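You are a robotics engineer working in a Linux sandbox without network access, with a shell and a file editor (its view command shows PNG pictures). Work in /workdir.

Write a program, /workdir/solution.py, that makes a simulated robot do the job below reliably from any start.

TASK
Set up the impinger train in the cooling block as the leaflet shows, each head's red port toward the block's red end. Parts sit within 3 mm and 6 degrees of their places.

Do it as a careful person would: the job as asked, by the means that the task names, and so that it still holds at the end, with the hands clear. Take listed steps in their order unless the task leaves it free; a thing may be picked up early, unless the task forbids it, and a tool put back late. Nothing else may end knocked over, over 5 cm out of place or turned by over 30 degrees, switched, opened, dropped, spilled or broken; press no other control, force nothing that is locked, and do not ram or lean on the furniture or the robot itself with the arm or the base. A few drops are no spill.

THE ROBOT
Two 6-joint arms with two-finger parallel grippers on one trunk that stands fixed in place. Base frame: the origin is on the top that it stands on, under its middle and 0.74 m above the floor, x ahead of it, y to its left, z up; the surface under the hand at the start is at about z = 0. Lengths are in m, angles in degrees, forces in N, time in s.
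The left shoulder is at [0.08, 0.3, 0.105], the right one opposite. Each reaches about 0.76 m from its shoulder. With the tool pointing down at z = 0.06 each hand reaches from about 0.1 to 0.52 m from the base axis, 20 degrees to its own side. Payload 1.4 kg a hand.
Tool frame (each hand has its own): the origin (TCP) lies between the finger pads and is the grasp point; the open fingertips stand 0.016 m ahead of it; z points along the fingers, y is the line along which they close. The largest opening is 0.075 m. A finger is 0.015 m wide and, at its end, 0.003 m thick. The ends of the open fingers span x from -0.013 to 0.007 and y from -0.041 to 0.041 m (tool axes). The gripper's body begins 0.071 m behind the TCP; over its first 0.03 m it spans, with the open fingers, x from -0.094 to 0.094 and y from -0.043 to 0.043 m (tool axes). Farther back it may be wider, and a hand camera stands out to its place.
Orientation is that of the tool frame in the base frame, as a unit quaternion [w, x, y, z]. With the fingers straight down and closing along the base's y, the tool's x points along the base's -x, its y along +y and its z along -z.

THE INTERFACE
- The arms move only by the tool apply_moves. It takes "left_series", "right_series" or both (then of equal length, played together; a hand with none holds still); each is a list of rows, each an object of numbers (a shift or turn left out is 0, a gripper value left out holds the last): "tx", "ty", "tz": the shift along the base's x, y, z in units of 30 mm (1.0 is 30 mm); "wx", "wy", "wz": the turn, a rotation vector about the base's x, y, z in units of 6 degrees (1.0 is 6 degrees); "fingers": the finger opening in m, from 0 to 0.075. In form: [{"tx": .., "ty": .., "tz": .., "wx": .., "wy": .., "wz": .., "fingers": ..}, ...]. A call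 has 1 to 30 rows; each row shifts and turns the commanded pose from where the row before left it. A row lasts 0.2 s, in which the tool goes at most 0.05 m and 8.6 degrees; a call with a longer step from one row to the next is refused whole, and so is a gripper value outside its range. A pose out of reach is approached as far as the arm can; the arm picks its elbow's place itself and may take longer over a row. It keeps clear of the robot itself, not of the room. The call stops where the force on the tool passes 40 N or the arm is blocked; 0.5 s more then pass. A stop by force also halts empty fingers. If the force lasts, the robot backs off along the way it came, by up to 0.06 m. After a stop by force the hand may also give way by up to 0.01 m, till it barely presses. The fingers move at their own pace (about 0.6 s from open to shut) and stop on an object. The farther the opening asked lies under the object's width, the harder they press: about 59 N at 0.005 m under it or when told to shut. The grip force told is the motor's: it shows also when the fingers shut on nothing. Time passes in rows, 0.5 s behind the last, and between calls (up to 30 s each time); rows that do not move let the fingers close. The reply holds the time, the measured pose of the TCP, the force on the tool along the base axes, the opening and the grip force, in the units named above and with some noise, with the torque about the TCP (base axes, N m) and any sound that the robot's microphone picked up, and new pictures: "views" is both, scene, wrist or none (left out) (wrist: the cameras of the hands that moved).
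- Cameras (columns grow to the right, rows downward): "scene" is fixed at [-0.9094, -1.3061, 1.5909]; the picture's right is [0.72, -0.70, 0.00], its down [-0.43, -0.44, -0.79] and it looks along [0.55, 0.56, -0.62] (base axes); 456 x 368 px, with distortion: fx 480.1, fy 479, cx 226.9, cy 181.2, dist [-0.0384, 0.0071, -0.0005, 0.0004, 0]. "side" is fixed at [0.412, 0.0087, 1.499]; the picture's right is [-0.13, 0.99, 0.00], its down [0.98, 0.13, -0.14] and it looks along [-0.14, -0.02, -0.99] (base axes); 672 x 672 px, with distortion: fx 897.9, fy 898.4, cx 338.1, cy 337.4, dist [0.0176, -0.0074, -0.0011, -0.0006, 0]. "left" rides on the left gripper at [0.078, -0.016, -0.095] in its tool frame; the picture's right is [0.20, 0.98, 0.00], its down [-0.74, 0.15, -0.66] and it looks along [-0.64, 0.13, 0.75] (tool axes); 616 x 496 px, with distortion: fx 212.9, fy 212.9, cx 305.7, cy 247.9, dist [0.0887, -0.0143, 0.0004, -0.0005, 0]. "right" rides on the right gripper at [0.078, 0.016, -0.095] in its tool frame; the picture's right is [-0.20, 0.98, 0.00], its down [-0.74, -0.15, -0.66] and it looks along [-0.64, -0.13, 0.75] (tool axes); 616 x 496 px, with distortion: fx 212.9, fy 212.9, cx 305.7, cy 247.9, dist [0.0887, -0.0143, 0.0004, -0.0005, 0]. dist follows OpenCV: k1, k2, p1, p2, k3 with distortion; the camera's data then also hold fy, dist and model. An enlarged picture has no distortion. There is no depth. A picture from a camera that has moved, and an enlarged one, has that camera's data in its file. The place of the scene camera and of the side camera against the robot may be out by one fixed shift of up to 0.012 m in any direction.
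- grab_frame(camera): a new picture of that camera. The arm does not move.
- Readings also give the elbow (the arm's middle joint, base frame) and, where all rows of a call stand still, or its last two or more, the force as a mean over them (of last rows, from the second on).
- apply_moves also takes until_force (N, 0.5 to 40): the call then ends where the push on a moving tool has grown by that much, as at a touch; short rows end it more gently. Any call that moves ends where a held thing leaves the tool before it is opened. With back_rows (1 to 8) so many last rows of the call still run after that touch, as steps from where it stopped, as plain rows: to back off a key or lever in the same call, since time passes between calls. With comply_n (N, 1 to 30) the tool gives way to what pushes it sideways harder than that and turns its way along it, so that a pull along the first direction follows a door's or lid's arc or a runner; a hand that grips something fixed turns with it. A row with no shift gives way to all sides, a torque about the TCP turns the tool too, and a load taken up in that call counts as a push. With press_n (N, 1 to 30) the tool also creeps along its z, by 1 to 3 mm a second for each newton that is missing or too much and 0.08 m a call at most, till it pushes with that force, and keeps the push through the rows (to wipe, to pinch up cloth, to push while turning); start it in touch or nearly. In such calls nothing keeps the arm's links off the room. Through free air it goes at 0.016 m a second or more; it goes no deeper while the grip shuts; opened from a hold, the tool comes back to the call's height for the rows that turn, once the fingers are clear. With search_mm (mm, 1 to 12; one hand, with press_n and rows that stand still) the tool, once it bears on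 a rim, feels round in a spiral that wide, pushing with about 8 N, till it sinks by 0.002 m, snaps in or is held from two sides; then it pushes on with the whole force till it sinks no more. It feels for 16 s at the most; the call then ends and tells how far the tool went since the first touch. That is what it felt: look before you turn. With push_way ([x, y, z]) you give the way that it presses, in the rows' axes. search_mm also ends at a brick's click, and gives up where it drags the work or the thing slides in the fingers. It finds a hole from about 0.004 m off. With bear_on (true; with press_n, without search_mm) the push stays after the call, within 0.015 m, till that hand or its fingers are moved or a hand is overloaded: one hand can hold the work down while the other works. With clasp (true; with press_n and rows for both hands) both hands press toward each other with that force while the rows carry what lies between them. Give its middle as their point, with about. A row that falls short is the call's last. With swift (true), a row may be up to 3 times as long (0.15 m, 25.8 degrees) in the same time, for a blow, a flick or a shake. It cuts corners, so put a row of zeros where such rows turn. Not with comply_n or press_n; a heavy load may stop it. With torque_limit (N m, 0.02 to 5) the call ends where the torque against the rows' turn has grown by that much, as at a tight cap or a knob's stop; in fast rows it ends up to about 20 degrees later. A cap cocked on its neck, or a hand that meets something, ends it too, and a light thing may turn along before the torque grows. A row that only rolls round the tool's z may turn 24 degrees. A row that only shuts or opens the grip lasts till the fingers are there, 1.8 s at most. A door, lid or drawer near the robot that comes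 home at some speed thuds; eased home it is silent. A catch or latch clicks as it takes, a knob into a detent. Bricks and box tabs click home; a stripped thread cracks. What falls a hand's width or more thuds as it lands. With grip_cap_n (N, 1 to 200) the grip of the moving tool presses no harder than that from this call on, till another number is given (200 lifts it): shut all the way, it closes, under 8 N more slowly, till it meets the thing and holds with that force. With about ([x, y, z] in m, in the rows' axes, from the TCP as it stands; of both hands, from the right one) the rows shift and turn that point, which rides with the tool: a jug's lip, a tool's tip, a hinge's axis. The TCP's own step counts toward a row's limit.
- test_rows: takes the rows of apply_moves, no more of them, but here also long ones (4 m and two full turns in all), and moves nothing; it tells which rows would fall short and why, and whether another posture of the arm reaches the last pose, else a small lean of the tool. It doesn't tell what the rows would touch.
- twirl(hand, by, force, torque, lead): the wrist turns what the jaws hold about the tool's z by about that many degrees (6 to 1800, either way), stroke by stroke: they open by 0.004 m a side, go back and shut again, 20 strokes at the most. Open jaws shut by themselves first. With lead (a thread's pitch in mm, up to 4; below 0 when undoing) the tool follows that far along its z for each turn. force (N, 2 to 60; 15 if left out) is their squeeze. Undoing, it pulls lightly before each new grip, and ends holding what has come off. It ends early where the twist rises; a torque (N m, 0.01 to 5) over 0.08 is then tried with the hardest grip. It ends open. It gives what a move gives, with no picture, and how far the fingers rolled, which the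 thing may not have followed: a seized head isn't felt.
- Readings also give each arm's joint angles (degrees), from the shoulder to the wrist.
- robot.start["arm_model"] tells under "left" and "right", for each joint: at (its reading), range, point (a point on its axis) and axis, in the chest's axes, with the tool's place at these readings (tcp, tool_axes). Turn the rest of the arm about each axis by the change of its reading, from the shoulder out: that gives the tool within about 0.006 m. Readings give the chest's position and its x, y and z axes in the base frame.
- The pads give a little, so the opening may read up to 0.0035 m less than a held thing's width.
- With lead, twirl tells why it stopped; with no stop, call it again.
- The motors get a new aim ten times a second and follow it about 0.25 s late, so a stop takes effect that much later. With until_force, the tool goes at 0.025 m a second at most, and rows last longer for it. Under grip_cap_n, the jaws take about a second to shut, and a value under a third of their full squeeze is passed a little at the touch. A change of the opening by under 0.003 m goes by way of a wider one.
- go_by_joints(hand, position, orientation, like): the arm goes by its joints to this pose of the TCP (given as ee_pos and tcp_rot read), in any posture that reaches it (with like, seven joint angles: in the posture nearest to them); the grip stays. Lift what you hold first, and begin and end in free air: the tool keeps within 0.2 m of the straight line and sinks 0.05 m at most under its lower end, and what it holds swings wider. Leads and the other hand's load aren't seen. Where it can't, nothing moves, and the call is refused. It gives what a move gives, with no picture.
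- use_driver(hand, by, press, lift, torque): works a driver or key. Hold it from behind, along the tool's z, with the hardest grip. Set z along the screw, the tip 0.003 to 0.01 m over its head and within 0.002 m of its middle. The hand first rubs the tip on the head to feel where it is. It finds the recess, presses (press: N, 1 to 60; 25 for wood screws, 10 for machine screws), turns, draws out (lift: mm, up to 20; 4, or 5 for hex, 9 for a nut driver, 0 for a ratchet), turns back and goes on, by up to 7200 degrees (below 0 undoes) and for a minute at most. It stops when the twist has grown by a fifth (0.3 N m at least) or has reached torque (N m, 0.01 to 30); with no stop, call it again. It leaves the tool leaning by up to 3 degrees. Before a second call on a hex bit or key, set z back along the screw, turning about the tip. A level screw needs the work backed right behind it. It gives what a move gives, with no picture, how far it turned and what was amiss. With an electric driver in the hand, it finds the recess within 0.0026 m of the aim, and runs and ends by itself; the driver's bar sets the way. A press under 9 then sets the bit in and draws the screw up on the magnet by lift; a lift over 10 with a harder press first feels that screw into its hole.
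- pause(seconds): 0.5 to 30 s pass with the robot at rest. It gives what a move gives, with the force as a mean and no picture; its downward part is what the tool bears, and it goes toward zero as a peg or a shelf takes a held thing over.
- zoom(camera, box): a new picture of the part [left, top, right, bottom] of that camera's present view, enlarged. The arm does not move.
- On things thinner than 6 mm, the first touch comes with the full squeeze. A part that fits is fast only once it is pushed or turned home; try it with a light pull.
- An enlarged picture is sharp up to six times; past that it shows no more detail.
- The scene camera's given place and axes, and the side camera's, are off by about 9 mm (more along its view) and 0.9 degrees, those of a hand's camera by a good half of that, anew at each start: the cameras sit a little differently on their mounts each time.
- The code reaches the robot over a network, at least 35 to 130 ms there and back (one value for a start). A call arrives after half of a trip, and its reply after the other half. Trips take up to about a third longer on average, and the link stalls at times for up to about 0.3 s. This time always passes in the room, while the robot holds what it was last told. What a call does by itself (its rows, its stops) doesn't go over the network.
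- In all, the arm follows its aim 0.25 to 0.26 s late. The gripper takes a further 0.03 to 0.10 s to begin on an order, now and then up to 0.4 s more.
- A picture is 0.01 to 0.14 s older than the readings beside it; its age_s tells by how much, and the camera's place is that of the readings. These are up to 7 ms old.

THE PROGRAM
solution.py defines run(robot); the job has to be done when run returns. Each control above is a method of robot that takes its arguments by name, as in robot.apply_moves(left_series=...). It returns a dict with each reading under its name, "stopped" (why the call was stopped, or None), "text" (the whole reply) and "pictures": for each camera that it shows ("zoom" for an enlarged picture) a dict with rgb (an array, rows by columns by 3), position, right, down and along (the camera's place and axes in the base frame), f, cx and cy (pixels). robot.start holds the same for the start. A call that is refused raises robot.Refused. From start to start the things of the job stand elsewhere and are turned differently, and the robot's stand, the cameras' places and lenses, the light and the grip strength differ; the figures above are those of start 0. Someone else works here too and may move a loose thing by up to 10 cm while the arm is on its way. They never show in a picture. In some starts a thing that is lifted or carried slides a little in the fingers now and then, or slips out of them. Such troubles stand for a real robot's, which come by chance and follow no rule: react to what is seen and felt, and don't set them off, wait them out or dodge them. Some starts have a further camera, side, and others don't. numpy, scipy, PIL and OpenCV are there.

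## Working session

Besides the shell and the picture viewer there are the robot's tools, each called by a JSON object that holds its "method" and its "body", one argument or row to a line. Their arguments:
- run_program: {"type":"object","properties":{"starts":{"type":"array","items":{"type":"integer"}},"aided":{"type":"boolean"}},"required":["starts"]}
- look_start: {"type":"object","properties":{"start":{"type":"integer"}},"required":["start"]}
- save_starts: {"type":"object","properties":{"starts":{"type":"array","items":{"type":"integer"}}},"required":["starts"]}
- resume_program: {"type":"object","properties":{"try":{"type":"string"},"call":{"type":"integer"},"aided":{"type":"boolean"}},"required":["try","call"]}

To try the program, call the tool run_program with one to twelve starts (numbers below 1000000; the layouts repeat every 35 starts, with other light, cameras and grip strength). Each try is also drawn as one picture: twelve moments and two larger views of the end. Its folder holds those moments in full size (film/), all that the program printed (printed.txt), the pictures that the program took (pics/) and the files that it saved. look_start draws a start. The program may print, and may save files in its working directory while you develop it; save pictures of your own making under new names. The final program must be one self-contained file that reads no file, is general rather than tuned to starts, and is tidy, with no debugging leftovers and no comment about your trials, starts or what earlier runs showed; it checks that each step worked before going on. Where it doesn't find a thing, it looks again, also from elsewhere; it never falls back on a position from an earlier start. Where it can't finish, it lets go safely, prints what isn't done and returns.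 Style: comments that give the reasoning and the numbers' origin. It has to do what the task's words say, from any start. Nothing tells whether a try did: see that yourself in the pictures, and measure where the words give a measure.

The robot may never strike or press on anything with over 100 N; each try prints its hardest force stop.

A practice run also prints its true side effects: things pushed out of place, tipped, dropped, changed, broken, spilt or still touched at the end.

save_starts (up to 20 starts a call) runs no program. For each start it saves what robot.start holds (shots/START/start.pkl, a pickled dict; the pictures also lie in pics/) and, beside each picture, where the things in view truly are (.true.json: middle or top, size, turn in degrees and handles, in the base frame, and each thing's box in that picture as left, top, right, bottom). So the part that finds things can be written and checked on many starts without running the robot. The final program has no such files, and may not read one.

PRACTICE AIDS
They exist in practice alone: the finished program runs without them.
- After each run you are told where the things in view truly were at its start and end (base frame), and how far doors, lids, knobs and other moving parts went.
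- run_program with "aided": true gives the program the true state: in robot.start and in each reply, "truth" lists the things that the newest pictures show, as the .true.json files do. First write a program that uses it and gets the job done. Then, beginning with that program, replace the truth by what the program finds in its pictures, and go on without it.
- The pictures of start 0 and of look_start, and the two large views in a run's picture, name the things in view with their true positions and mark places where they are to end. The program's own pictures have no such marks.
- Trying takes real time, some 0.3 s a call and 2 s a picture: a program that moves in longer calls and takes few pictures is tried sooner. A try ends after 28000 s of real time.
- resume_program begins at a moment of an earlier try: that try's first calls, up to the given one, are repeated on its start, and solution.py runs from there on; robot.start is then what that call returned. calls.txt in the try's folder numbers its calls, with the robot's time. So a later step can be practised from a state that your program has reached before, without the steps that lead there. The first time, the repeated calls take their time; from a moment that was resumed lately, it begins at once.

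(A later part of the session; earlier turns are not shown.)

View /workdir/tmp/a.png

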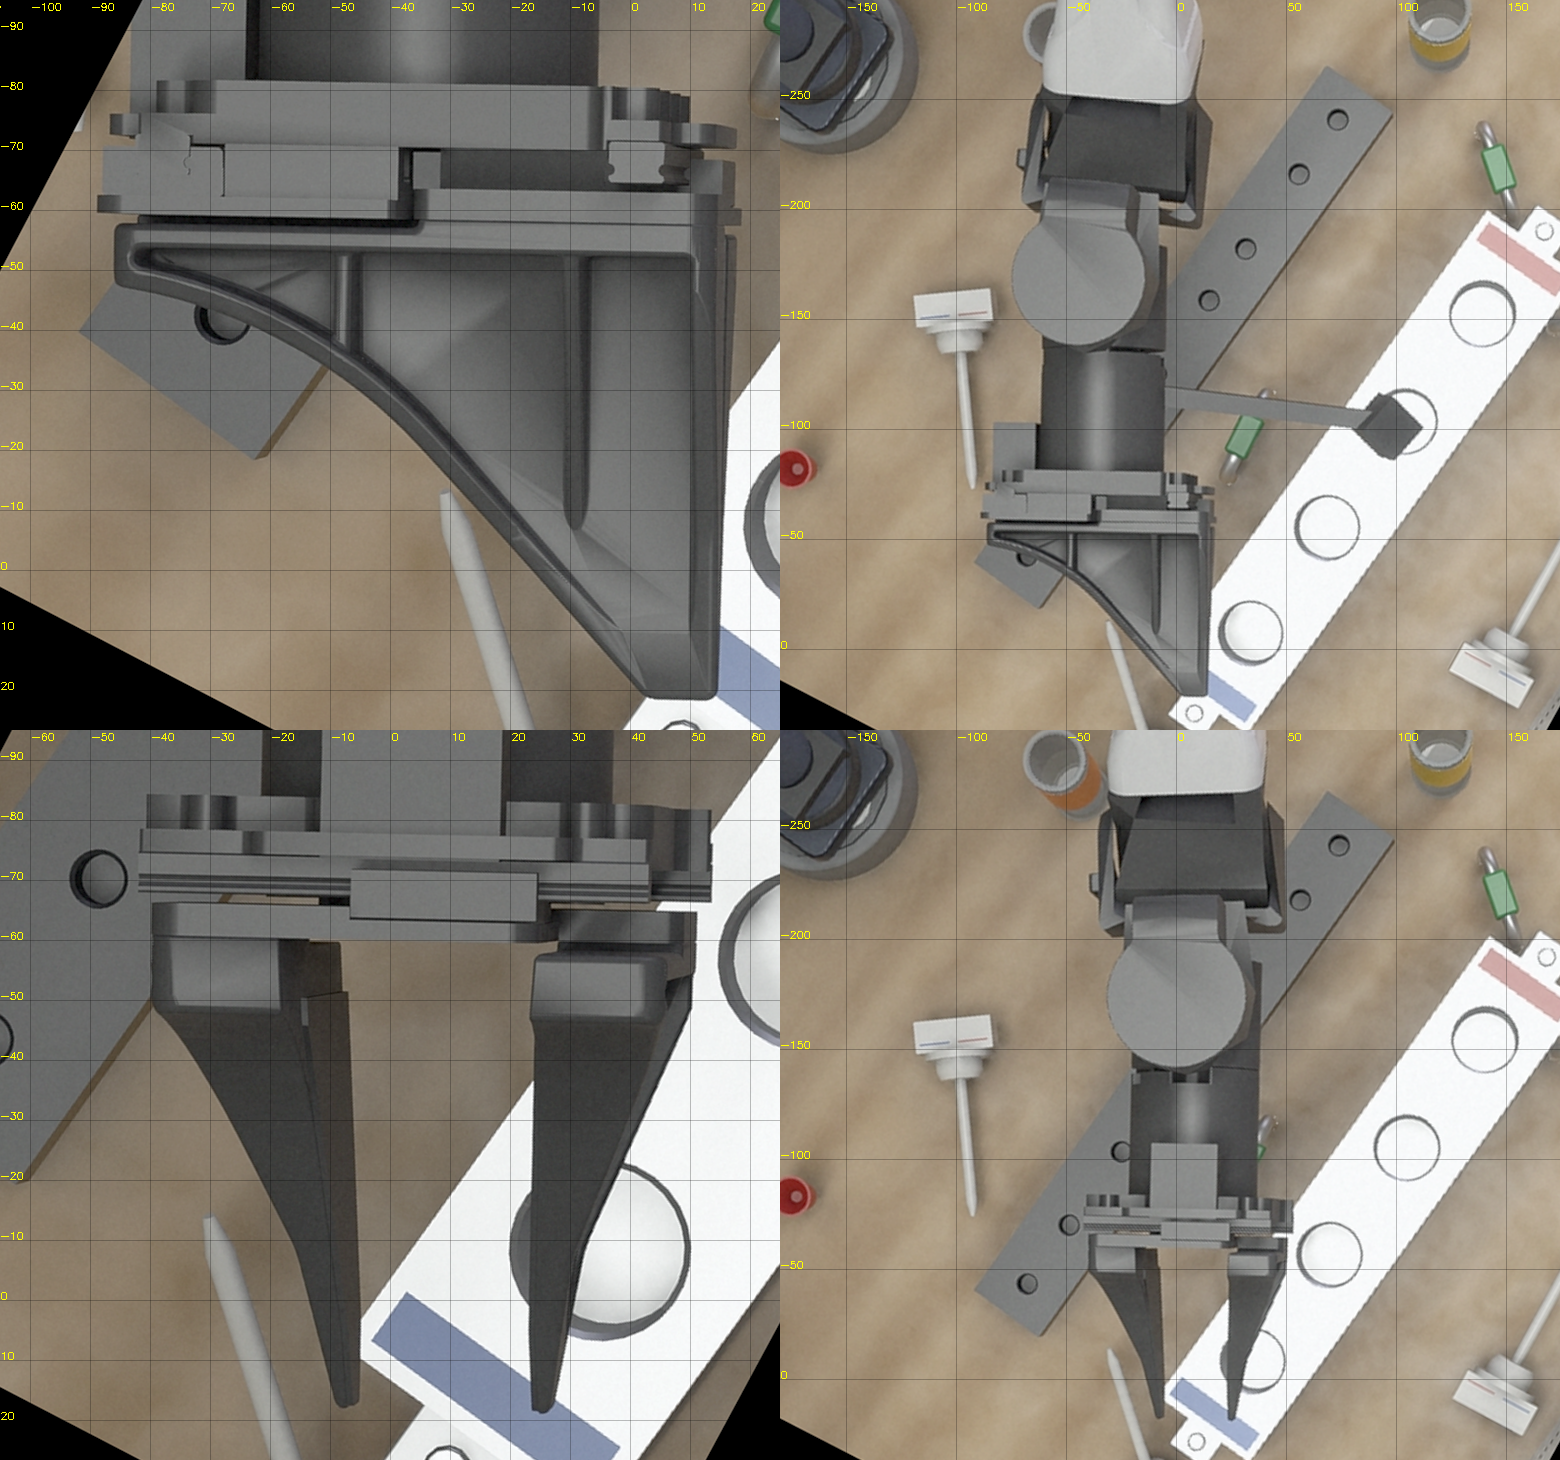

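View /workdir/tmp/b.png

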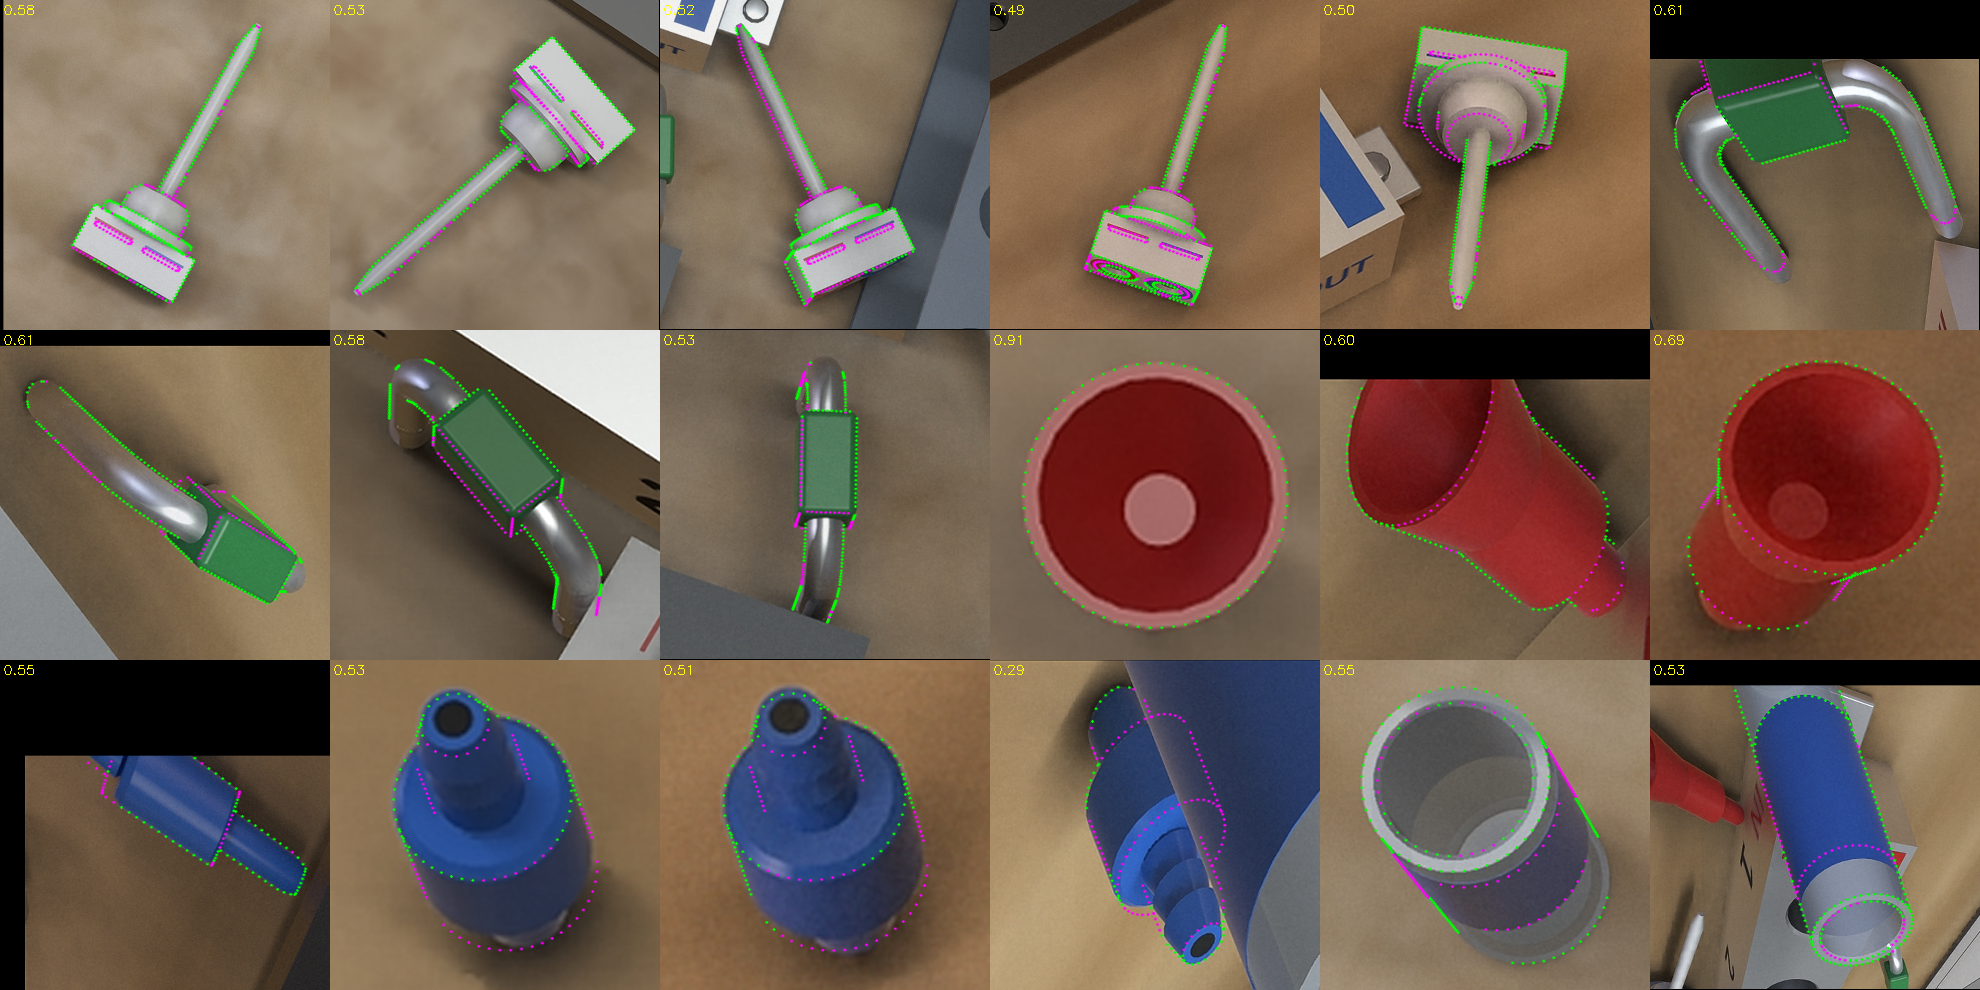

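```bash
cd /workdir && ls -la . src exp tmp runs && cat mk.sh
```

```text
.:
total 56
drwxr-xr-x  9 agent agent  4096 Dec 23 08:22 .
drwxr-xr-x 22 root  root   4096 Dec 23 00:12 ..
drwxr-xr-x  2 agent agent  4096 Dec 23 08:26 exp
-rw-r--r--  1 agent agent    99 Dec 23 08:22 mk.sh
drwxr-xr-x  2 agent agent  4096 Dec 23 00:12 pics
drwxr-xr-x 14 agent agent  4096 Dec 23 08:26 runs
drwxr-xr-x 42 agent agent  4096 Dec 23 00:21 shots
-rw-r--r--  1 agent agent 11237 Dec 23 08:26 solution.py
drwxr-xr-x  2 agent agent  4096 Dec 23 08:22 src
drwxr-xr-x  3 agent agent  4096 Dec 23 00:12 start0
drwxr-xr-x  2 agent agent  4096 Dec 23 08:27 tmp

exp:
total 40
drwxr-xr-x 2 agent agent 4096 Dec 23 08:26 .
drwxr-xr-x 9 agent agent 4096 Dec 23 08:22 ..
-rw-r--r-- 1 agent agent 3274 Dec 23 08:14 base.py
-rw-r--r-- 1 agent agent 1096 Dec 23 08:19 calib.py
-rw-r--r-- 1 agent agent 1217 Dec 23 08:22 dev.py
-rw-r--r-- 1 agent agent  645 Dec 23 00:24 e1.py
-rw-r--r-- 1 agent agent 2145 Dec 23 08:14 e2.py
-rw-r--r-- 1 agent agent 1103 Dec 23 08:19 e3.py
-rw-r--r-- 1 agent agent  743 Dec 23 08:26 e4.py
-rw-r--r-- 1 agent agent 2309 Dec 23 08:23 models.py

runs:
total 56
drwxr-xr-x 14 agent agent 4096 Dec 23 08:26 .
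drwxr-xr-x  9 agent agent 4096 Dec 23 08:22 ..
drwxr-xr-x  4 agent agent 4096 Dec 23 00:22 003_start4
drwxr-xr-x  4 agent agent 4096 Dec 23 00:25 004_start0
drwxr-xr-x  4 agent agent 4096 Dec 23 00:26 005_start27
drwxr-xr-x  4 agent agent 4096 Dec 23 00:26 005_start35
drwxr-xr-x  4 agent agent 4096 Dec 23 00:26 005_start6
drwxr-xr-x  4 agent agent 4096 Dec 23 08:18 006_start27
drwxr-xr-x  4 agent agent 4096 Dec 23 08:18 006_start35
drwxr-xr-x  4 agent agent 4096 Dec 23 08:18 006_start6
drwxr-xr-x  4 agent agent 4096 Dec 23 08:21 007_start15
drwxr-xr-x  4 agent agent 4096 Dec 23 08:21 007_start21
drwxr-xr-x  4 agent agent 4096 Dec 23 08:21 007_start27
drwxr-xr-x  4 agent agent 4096 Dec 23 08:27 008_start0

src:
total 40
drwxr-xr-x 2 agent agent  4096 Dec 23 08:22 .
drwxr-xr-x 9 agent agent  4096 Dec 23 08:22 ..
-rw-r--r-- 1 agent agent  6124 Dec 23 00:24 10_geom.py
-rw-r--r-- 1 agent agent 10902 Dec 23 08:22 20_shape.py
-rw-r--r-- 1 agent agent 10284 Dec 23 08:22 40_fit.py

tmp:
total 294552
drwxr-xr-x 2 agent agent      4096 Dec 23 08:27 .
drwxr-xr-x 9 agent agent      4096 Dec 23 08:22 ..
-rw-r--r-- 1 agent agent   2885366 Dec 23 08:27 a.png
-rw-r--r-- 1 agent agent   2484497 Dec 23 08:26 b.png
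-rw-r--r-- 1 agent agent 156754379 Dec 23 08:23 blk.pkl
-rw-r--r-- 1 agent agent      1561 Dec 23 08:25 cal.pkl
-rw-r--r-- 1 agent agent      2299 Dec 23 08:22 dims.py
-rw-r--r-- 1 agent agent   3305649 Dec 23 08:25 hand.pkl
-rw-r--r-- 1 agent agent     34110 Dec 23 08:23 lib.py
-rw-r--r-- 1 agent agent       156 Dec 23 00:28 load.txt
-rw-r--r-- 1 agent agent       943 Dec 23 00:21 mont.py
-rw-r--r-- 1 agent agent 112957318 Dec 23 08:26 parts.pkl
-rw-r--r-- 1 agent agent   3590871 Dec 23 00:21 side0.png
-rw-r--r-- 1 agent agent   3912547 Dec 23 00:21 side12.png
-rw-r--r-- 1 agent agent   4153078 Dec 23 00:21 side18.png
-rw-r--r-- 1 agent agent   3807698 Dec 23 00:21 side24.png
-rw-r--r-- 1 agent agent   3958242 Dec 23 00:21 side30.png
-rw-r--r-- 1 agent agent   3690484 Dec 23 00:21 side6.png
-rw-r--r-- 1 agent agent       774 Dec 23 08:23 t1.py
-rw-r--r-- 1 agent agent      1913 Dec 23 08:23 t2.py
-rw-r--r-- 1 agent agent      1434 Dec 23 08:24 t3.py
-rw-r--r-- 1 agent agent      1321 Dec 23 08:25 t4.py
-rw-r--r-- 1 agent agent      2825 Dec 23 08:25 t5.py
-rw-r--r-- 1 agent agent      2587 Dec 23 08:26 t6.py
-rw-r--r-- 1 agent agent       338 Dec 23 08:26 t7.py
-rw-r--r-- 1 agent agent       857 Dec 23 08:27 t8.py
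-rw-r--r-- 1 agent agent       982 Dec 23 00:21 tab.py
cat src/10_geom.py src/20_shape.py src/40_fit.py exp/base.py exp/models.py exp/dev.py > tmp/lib.py
```

```bash
cd /workdir && cat src/10_geom.py src/20_shape.py
```

```text
import itertools

import cv2
import numpy as np
from scipy.spatial.transform import Rotation

MM = 0.001
DEG = np.pi / 180
EX, EY, EZ = np.eye(3)


# ---------------------------------------------------------------------------
# Poses (4 x 4 matrices)
# ---------------------------------------------------------------------------

def norm(v):
    return np.sqrt(np.sum(np.square(v), axis=-1))


def unit(v):
    v = np.asarray(v, float)
    return v / np.maximum(norm(v), 1e-12)[..., None]


def rot(vector):
    """Rotation matrix of a rotation vector."""
    return cv2.Rodrigues(np.asarray(vector, float))[0]


def rotvec(matrix):
    return Rotation.from_matrix(matrix).as_rotvec()


def axis_rot(axis, angle):
    """Rotations about base axis 0, 1 or 2, for one angle or an array of them."""
    angle = np.asarray(angle, float)
    i, j = (axis + 1) % 3, (axis + 2) % 3
    m = np.zeros(angle.shape + (3, 3))
    m[..., axis, axis] = 1
    m[..., i, i] = m[..., j, j] = np.cos(angle)
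    m[..., j, i] = np.sin(angle)
    m[..., i, j] = -m[..., j, i]
    return m


def pose(rotation=np.eye(3), position=(0, 0, 0)):
    rotation, position = np.asarray(rotation, float), np.asarray(position, float)
    t = np.zeros(np.broadcast_shapes(rotation.shape[:-2], position.shape[:-1]) + (4, 4))
    t[..., :3, :3], t[..., :3, 3], t[..., 3, 3] = rotation, position, 1
    return t


def inverse(t):
    back = np.swapaxes(t[..., :3, :3], -1, -2)
    return pose(back, -(back @ t[..., :3, 3:])[..., 0])


def apply(t, points):
    return np.asarray(points, float) @ t[:3, :3].T + t[:3, 3]


def shifted(t, by):
    return pose(t[..., :3, :3], t[..., :3, 3] + by)


def nudged(t, step):
    """Pose after a shift (first three) and a turn about its own origin (last three), in outer axes."""
    return pose(rot(step[3:]) @ t[:3, :3], t[:3, 3] + step[:3])


def gap(a, b):
    """The step that nudged() needs to get from pose a to pose b."""
    return np.r_[b[:3, 3] - a[:3, 3], rotvec(b[:3, :3] @ a[:3, :3].T)]


def angle_between(a, b):
    return np.arccos(np.clip(np.sum(unit(a) * unit(b), axis=-1), -1, 1))


def wrap(angle):
    return (angle + np.pi) % (2 * np.pi) - np.pi


def skew(v):
    return np.array([[0, -v[2], v[1]], [v[2], 0, -v[0]], [-v[1], v[0], 0]])


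# ---------------------------------------------------------------------------
# Arm kinematics
# ---------------------------------------------------------------------------

class Chain:
    """One arm in closed form. The link lengths are those of robot.start["arm_model"].

    Joints, counted alike for both arms: yaw, shoulder, elbow, wrist pitch,
    wrist swing (0 in the arm's plane) and roll.
    """
    SHOULDER_OUT, UPPER, FORE, FORE_UP, WRIST = 0.02, 0.264, 0.245, 0.06, 0.074
    HAND = np.array([0.044, 0, 0.1663])  # from the crossing of the last two axes to the TCP, tool axes
    DOWN = np.diag([-1.0, 1, -1])

    def __init__(self, side, start):
        model = start["arm_model"][side]
        self.foot = np.r_[model["point"][0][:2], round(start["chest position"][2], 3)]
        self.sign = np.array([-1, 1, 1, 1, 1, 1] if side == "left" else [1, 1, 1, 1, -1, -1])
        ends = np.array([self.from_reading(r) for r in np.transpose(model["range"])])
        self.low, self.high = ends.min(0), ends.max(0)

    def from_reading(self, degrees):
        return (np.array(degrees)[[0, 1, 3, 4, 5, 6]] - [0, 0, 0, 0, 90, 0]) * self.sign * DEG

    def links(self, q):
        """Frames of the six links, each with its origin on its joint, and of the tool: (..., 7, 4, 4)."""
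        q = np.asarray(q, float)
        r1 = axis_rot(2, q[..., 0])
        r2 = r1 @ axis_rot(1, q[..., 1])
        r3 = r2 @ axis_rot(1, q[..., 2] - np.pi / 2)
        r4 = r3 @ axis_rot(1, q[..., 3] - np.pi / 2)
        r5 = r4 @ axis_rot(0, q[..., 4])
        r6 = r5 @ axis_rot(2, q[..., 5])
        tool = r6 @ self.DOWN
        p2 = self.foot + r1[..., 0] * self.SHOULDER_OUT
        p3 = p2 + r2[..., 2] * self.UPPER
        p4 = p3 + r3 @ np.array([self.FORE, 0, self.FORE_UP])
        p5 = p4 - r4[..., 2] * self.WRIST
        return pose(np.stack([r1, r2, r3, r4, r5, r6, tool], -3),
                    np.stack([self.foot + 0 * p2, p2, p3, p4, p5, p5, p5 + tool @ self.HAND], -2))

    def tool(self, q):
        return self.links(q)[..., 6, :, :]

    def axes(self, links):
        return links[np.arange(6), :3, [2, 1, 1, 1, 0, 2]]

    def jacobian(self, q, point=None):
        links = self.links(q)
        axes = self.axes(links)
        point = links[6, :3, 3] if point is None else point
        return np.r_[np.cross(axes, point - links[:6, :3, 3]).T, axes.T]

    def solve(self, tool):
        """Joints for tool poses, and how far (rad) the tightest joint is from its end; below 0 is out of reach."""
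        r, p = tool[..., :3, :3], tool[..., :3, 3]
        wrist = p - r @ self.HAND - self.foot
        yaw = np.arctan2(wrist[..., 1], wrist[..., 0])
        m = axis_rot(2, -yaw) @ r @ self.DOWN
        swing = -np.arcsin(np.clip(m[..., 1, 2], -1, 1))
        pitch = np.arctan2(m[..., 0, 2], m[..., 2, 2])
        roll = np.arctan2(m[..., 1, 0], m[..., 1, 1])
        out = norm(wrist[..., :2]) - self.SHOULDER_OUT + self.WRIST * np.sin(pitch)
        up = wrist[..., 2] + self.WRIST * np.cos(pitch)
        fore = np.hypot(self.FORE, self.FORE_UP)
        cosine = (out ** 2 + up ** 2 - self.UPPER ** 2 - fore ** 2) / (2 * self.UPPER * fore)
        bend = np.arccos(np.clip(cosine, -1, 1))
        shoulder = np.arctan2(out, up) - np.arctan2(fore * np.sin(bend), self.UPPER + fore * np.cos(bend))
        elbow = bend + np.arctan2(self.FORE_UP, self.FORE)
        q = np.stack([yaw, shoulder, elbow, wrap(pitch + np.pi - shoulder - elbow), swing, roll], -1)
        room = np.minimum(q - self.low, self.high - q).min(-1)
        # A stretched elbow, a wrist over the yaw axis and a wrist swung square to the arm are singular.
        room = np.minimum(room, bend - 15 * DEG - np.maximum(cosine - 1, 0))
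        room = np.minimum(room, (norm(wrist[..., :2]) - 0.07) * 5)
        return q, np.minimum(room, 80 * DEG - np.abs(swing))


# ---------------------------------------------------------------------------
# Shapes: boxes and cones serve for seeing, for hiding and for keeping clear
# ---------------------------------------------------------------------------

ANY, WHITE, DARK, SLATE, RED, BLUE, GREEN, YELLOW, ORANGE, WOOD = range(10)


def frame_along(z):
    """Some rotation whose third axis is z."""
    z = unit(z)
    x = unit(np.cross(EY if abs(z[1]) < 0.9 else EX, z))
    return np.c_[x, np.cross(z, x), z]


class Shape:
    """A rigid thing. It is described in mm and kept in m.

    An edge point is a row: place, tangent, the normals of its two faces, the
    way out of the coloured side, and that side's colour.
    """

    def __init__(self, spacing=1.5):
        self.spacing, self.rounded = spacing * MM, 0
        self.boxes, self.cones, self.edges, self.outlines, self.paint = [], [], [], [], []

    def steps(self, length, least=1):
        count = max(least, int(np.ceil(length / self.spacing - 0.01)))
        return (np.arange(count)[:, None] + 0.5) / count

    def add_edges(self, *columns, colour):
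        rows = np.concatenate(np.broadcast_arrays(*columns), axis=1)
        self.edges.append(np.c_[rows, np.full(len(rows), colour)])

    def line(self, a, b, face_a, face_b, out, colour):
        self.add_edges(a + (b - a) * self.steps(norm(b - a)), unit(b - a), face_a, face_b, out, colour=colour)

    def box(self, middle, size, colour=None, turn=np.eye(3), rounded=0):
        """A box; with a colour, its edges are looked for. Rounded edges show a little farther in."""
        middle, half = np.multiply(middle, MM), np.multiply(size, MM / 2)
        self.boxes.append((pose(turn, middle), half))
        if colour is None:
            return self
        self.rounded = max(self.rounded, 0.3 * rounded * MM)
        inner = half - 0.3 * rounded * MM
        for k, s, t in itertools.product(range(3), (-1, 1), (-1, 1)):
            i, j = (k + 1) % 3, (k + 2) % 3
            a, b = turn[:, i] * s, turn[:, j] * t
            centre, reach = middle + a * inner[i] + b * inner[j], turn[:, k] * (half[k] - rounded * MM)
            self.line(centre - reach, centre + reach, a, b, a + b, colour)
        return self

    def cone(self, a, b, radius_a, radius_b, colour=None):
        """A cut cone from a to b; with a colour, its two outlines are looked for."""
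        a, b = np.multiply(a, MM), np.multiply(b, MM)
        length, radius, widening = norm(b - a), radius_a * MM, (radius_b - radius_a) * MM
        self.cones.append((pose(frame_along(b - a), a), np.array([length, radius, widening / length])))
        if colour is not None:
            t = self.steps(length)
            self.outlines.append(np.c_[a + (b - a) * t, unit(b - a) + 0 * t, radius + widening * t,
                                       widening / length + 0 * t, colour + 0 * t])
        return self

    def turned(self, low, high, radius_low, radius_high, colour, rims=""):
        """A cone about the z axis, with a sharp rim at its "low" and/or "high" end."""
        self.cone(EZ * low, EZ * high, radius_low, radius_high, colour)
        slope = (radius_high - radius_low) / (high - low)
        if "low" in rims:
            self.ring(EZ * low, radius_low, colour, face=-EZ, slope=slope)
        if "high" in rims:
            self.ring(EZ * high, radius_high, colour, slope=slope)
        return self

    def ring(self, middle, radius, colour, face=EZ, slope=None, inside=True):
        """A circle round the z direction: drawn on a face, round a wall (no face), or a rim between both."""
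        t = 2 * np.pi * self.steps(2 * np.pi * radius * MM, 8)
        out, along = np.cos(t) * EX + np.sin(t) * EY, np.cos(t) * EY - np.sin(t) * EX
        side = 1 if inside else -1
        if face is None:
            faces = out, out, EZ * side
        elif slope is None:
            faces = face, face, out * side
        else:
            wall = unit(out - EZ * slope)
            faces = face, wall, face + wall
        self.add_edges(np.multiply(middle, MM) + out * radius * MM, along, *faces, colour=colour)
        return self

    def stripe(self, middle, half_a, half_b, colour):
        """A painted rectangle that faces the way of half_a x half_b."""
        middle, a, b = np.multiply([middle, half_a, half_b], MM)
        face = unit(np.cross(a, b))
        for out, reach in ((a, b), (-a, b), (b, a), (-b, a)):
            self.line(middle + out - reach, middle + out + reach, face, face, unit(out), colour)
        return self.dabs((middle + np.linspace(-0.7, 0.7, 4)[:, None] * a) / MM, colour, face)

    def dabs(self, places, colour, face=(0, 0, 0)):
        """Places that must show this colour from the side of their face (from any side without one)."""
        self.paint += [np.r_[np.multiply(place, MM), face, colour] for place in places]
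        return self

    def done(self):
        self.edges = np.concatenate(self.edges) if self.edges else np.zeros((0, 16))
        self.outlines = np.concatenate(self.outlines) if self.outlines else np.zeros((0, 9))
        self.paint = np.reshape(self.paint, (-1, 7))
        self.box_frames = inverse(np.reshape([b[0] for b in self.boxes], (-1, 4, 4)))
        self.box_halves = np.reshape([b[1] for b in self.boxes], (-1, 1, 3))
        self.cone_frames = inverse(np.reshape([c[0] for c in self.cones], (-1, 4, 4)))
        self.cone_sizes = np.reshape([c[1] for c in self.cones], (-1, 3)).T[..., None]
        self.corners = self.hull_points()
        self.low, self.high = self.corners.min(0), self.corners.max(0)
        self.middle = (self.low + self.high) / 2
        self.radius = norm(self.corners - self.middle).max()
        return self

    def hull_points(self):
        signs = np.array(list(itertools.product((-1, 1), repeat=3)))
        t = np.arange(12)[:, None] * np.pi / 6
        circle = np.cos(t) * EX + np.sin(t) * EY
        return np.concatenate([apply(frame, signs * half) for frame, half in self.boxes]
                              + [apply(frame, np.r_[circle * r, circle * (r + slope * length) + EZ * length])
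                                 for frame, (length, r, slope) in self.cones])

    def contour(self, eye, every=1):
        """Edge points for an eye (or many eyes) in the shape's frame: place, tangent, way out, colour, facing."""
        eye = eye[..., None, :]
        e, o = self.edges[::every], self.outlines[::every]
        sight = unit(eye - e[:, :3])
        facing = np.maximum(np.sum(sight * e[:, 6:9], -1), np.sum(sight * e[:, 9:12], -1)) > 0.12
        parts = [np.broadcast_arrays(e[:, :3], e[:, 3:6], e[:, 12:15], sight)[:3] + (facing,)]
        centre, axis, radius, slope = o[:, :3], o[:, 3:6], o[:, 6:7], o[:, 7:8]
        height = np.sum((eye - centre) * axis, -1, keepdims=True)
        across = eye - centre - height * axis
        cosine = (radius + slope * height) / np.maximum(norm(across), 1e-9)[..., None]
        across, sine = unit(across), np.sqrt(np.maximum(1 - cosine ** 2, 0))
        sideways = np.cross(axis, across) * sine
        for out in (across * cosine + sideways, across * cosine - sideways):
            parts.append((centre + radius * out, axis + slope * out, out, sine[..., 0] > 0.3))
        place, tangent, out = (np.concatenate([p[k] for p in parts], -2) for k in range(3))
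        colour = np.r_[e[:, 15], o[:, 8], o[:, 8]].astype(int)
        return place, tangent, out, colour, np.concatenate([p[3] for p in parts], -1)

    @staticmethod
    def into(frames, points):
        return points @ np.swapaxes(frames[:, :3, :3], 1, 2) + frames[:, None, :3, 3]

    def hides(self, eye, points, grow):
        """Which sight lines from the points to the eye pass through the shape, grown by so much."""
        hidden = np.zeros(len(points), bool)
        if self.boxes:
            p = self.into(self.box_frames, points)
            d = self.into(self.box_frames, eye[None]) - p + 1e-12
            a, b = (-self.box_halves - grow - p) / d, (self.box_halves + grow - p) / d
            hidden |= (np.maximum(np.minimum(a, b).max(-1), 0) < np.minimum(np.maximum(a, b).min(-1), 1)).any(0)
        if self.cones:
            p = self.into(self.cone_frames, points)
            d = self.into(self.cone_frames, eye[None]) - p + 1e-12
            length, radius, slope = self.cone_sizes
            a, b = (-grow - p[..., 2]) / d[..., 2], (length + grow - p[..., 2]) / d[..., 2]
            first, last = np.maximum(np.minimum(a, b), 0), np.minimum(np.maximum(a, b), 1)
            r, dr = radius + grow + slope * p[..., 2], slope * d[..., 2]
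            square = d[..., 0] ** 2 + d[..., 1] ** 2 - dr ** 2 + 1e-18
            linear = p[..., 0] * d[..., 0] + p[..., 1] * d[..., 1] - r * dr
            constant = p[..., 0] ** 2 + p[..., 1] ** 2 - r ** 2
            t = np.stack([first, last, np.clip(-linear / square, first, last)])
            hidden |= ((((square * t + 2 * linear) * t).min(0) + constant < 0) & (first < last)).any(0)
        return hidden

    def distance(self, points):
        """Distance of points from the surface, below 0 inside."""
        found = []
        if self.boxes:
            over = np.abs(self.into(self.box_frames, points)) - self.box_halves
            found.append(norm(np.maximum(over, 0)) + np.minimum(over.max(-1), 0))
        if self.cones:
            p = self.into(self.cone_frames, points)
            length, radius, slope = self.cone_sizes
            a = np.hypot(p[..., 0], p[..., 1]) - radius - slope * np.clip(p[..., 2], 0, length)
            b = np.abs(p[..., 2] - length / 2) - length / 2
            found.append(np.hypot(np.maximum(a, 0), np.maximum(b, 0)) + np.minimum(np.maximum(a, b), 0))
        return np.concatenate(found).min(0)


class Body:
    """A shape at a place."""

    def __init__(self, kind, shape, place):
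        self.kind, self.shape, self.pose = kind, shape, place

    @property
    def middle(self):
        return apply(self.pose, self.shape.middle)

    @property
    def corners(self):
        return apply(self.pose, self.shape.corners)

    def at(self, place):
        return Body(self.kind, self.shape, place)

    def distance(self, points):
        return self.shape.distance(apply(inverse(self.pose), points))


def hidden(eye, points, bodies, grow):
    """Which points are hidden from the eye by any of the bodies."""
    result = np.zeros(len(points), bool)
    if not len(points):
        return result
    sight = points - eye
    length = norm(sight)
    for body in bodies:
        to_middle = body.middle - eye
        along = np.clip(sight @ to_middle / length, 0, length)
        near = ~result & (norm(to_middle - sight * (along / length)[:, None]) < body.shape.radius + abs(grow))
        if near.any():
            back = inverse(body.pose)
            result[near] = body.shape.hides(apply(back, eye), apply(back, points[near]), grow)
    return result
```

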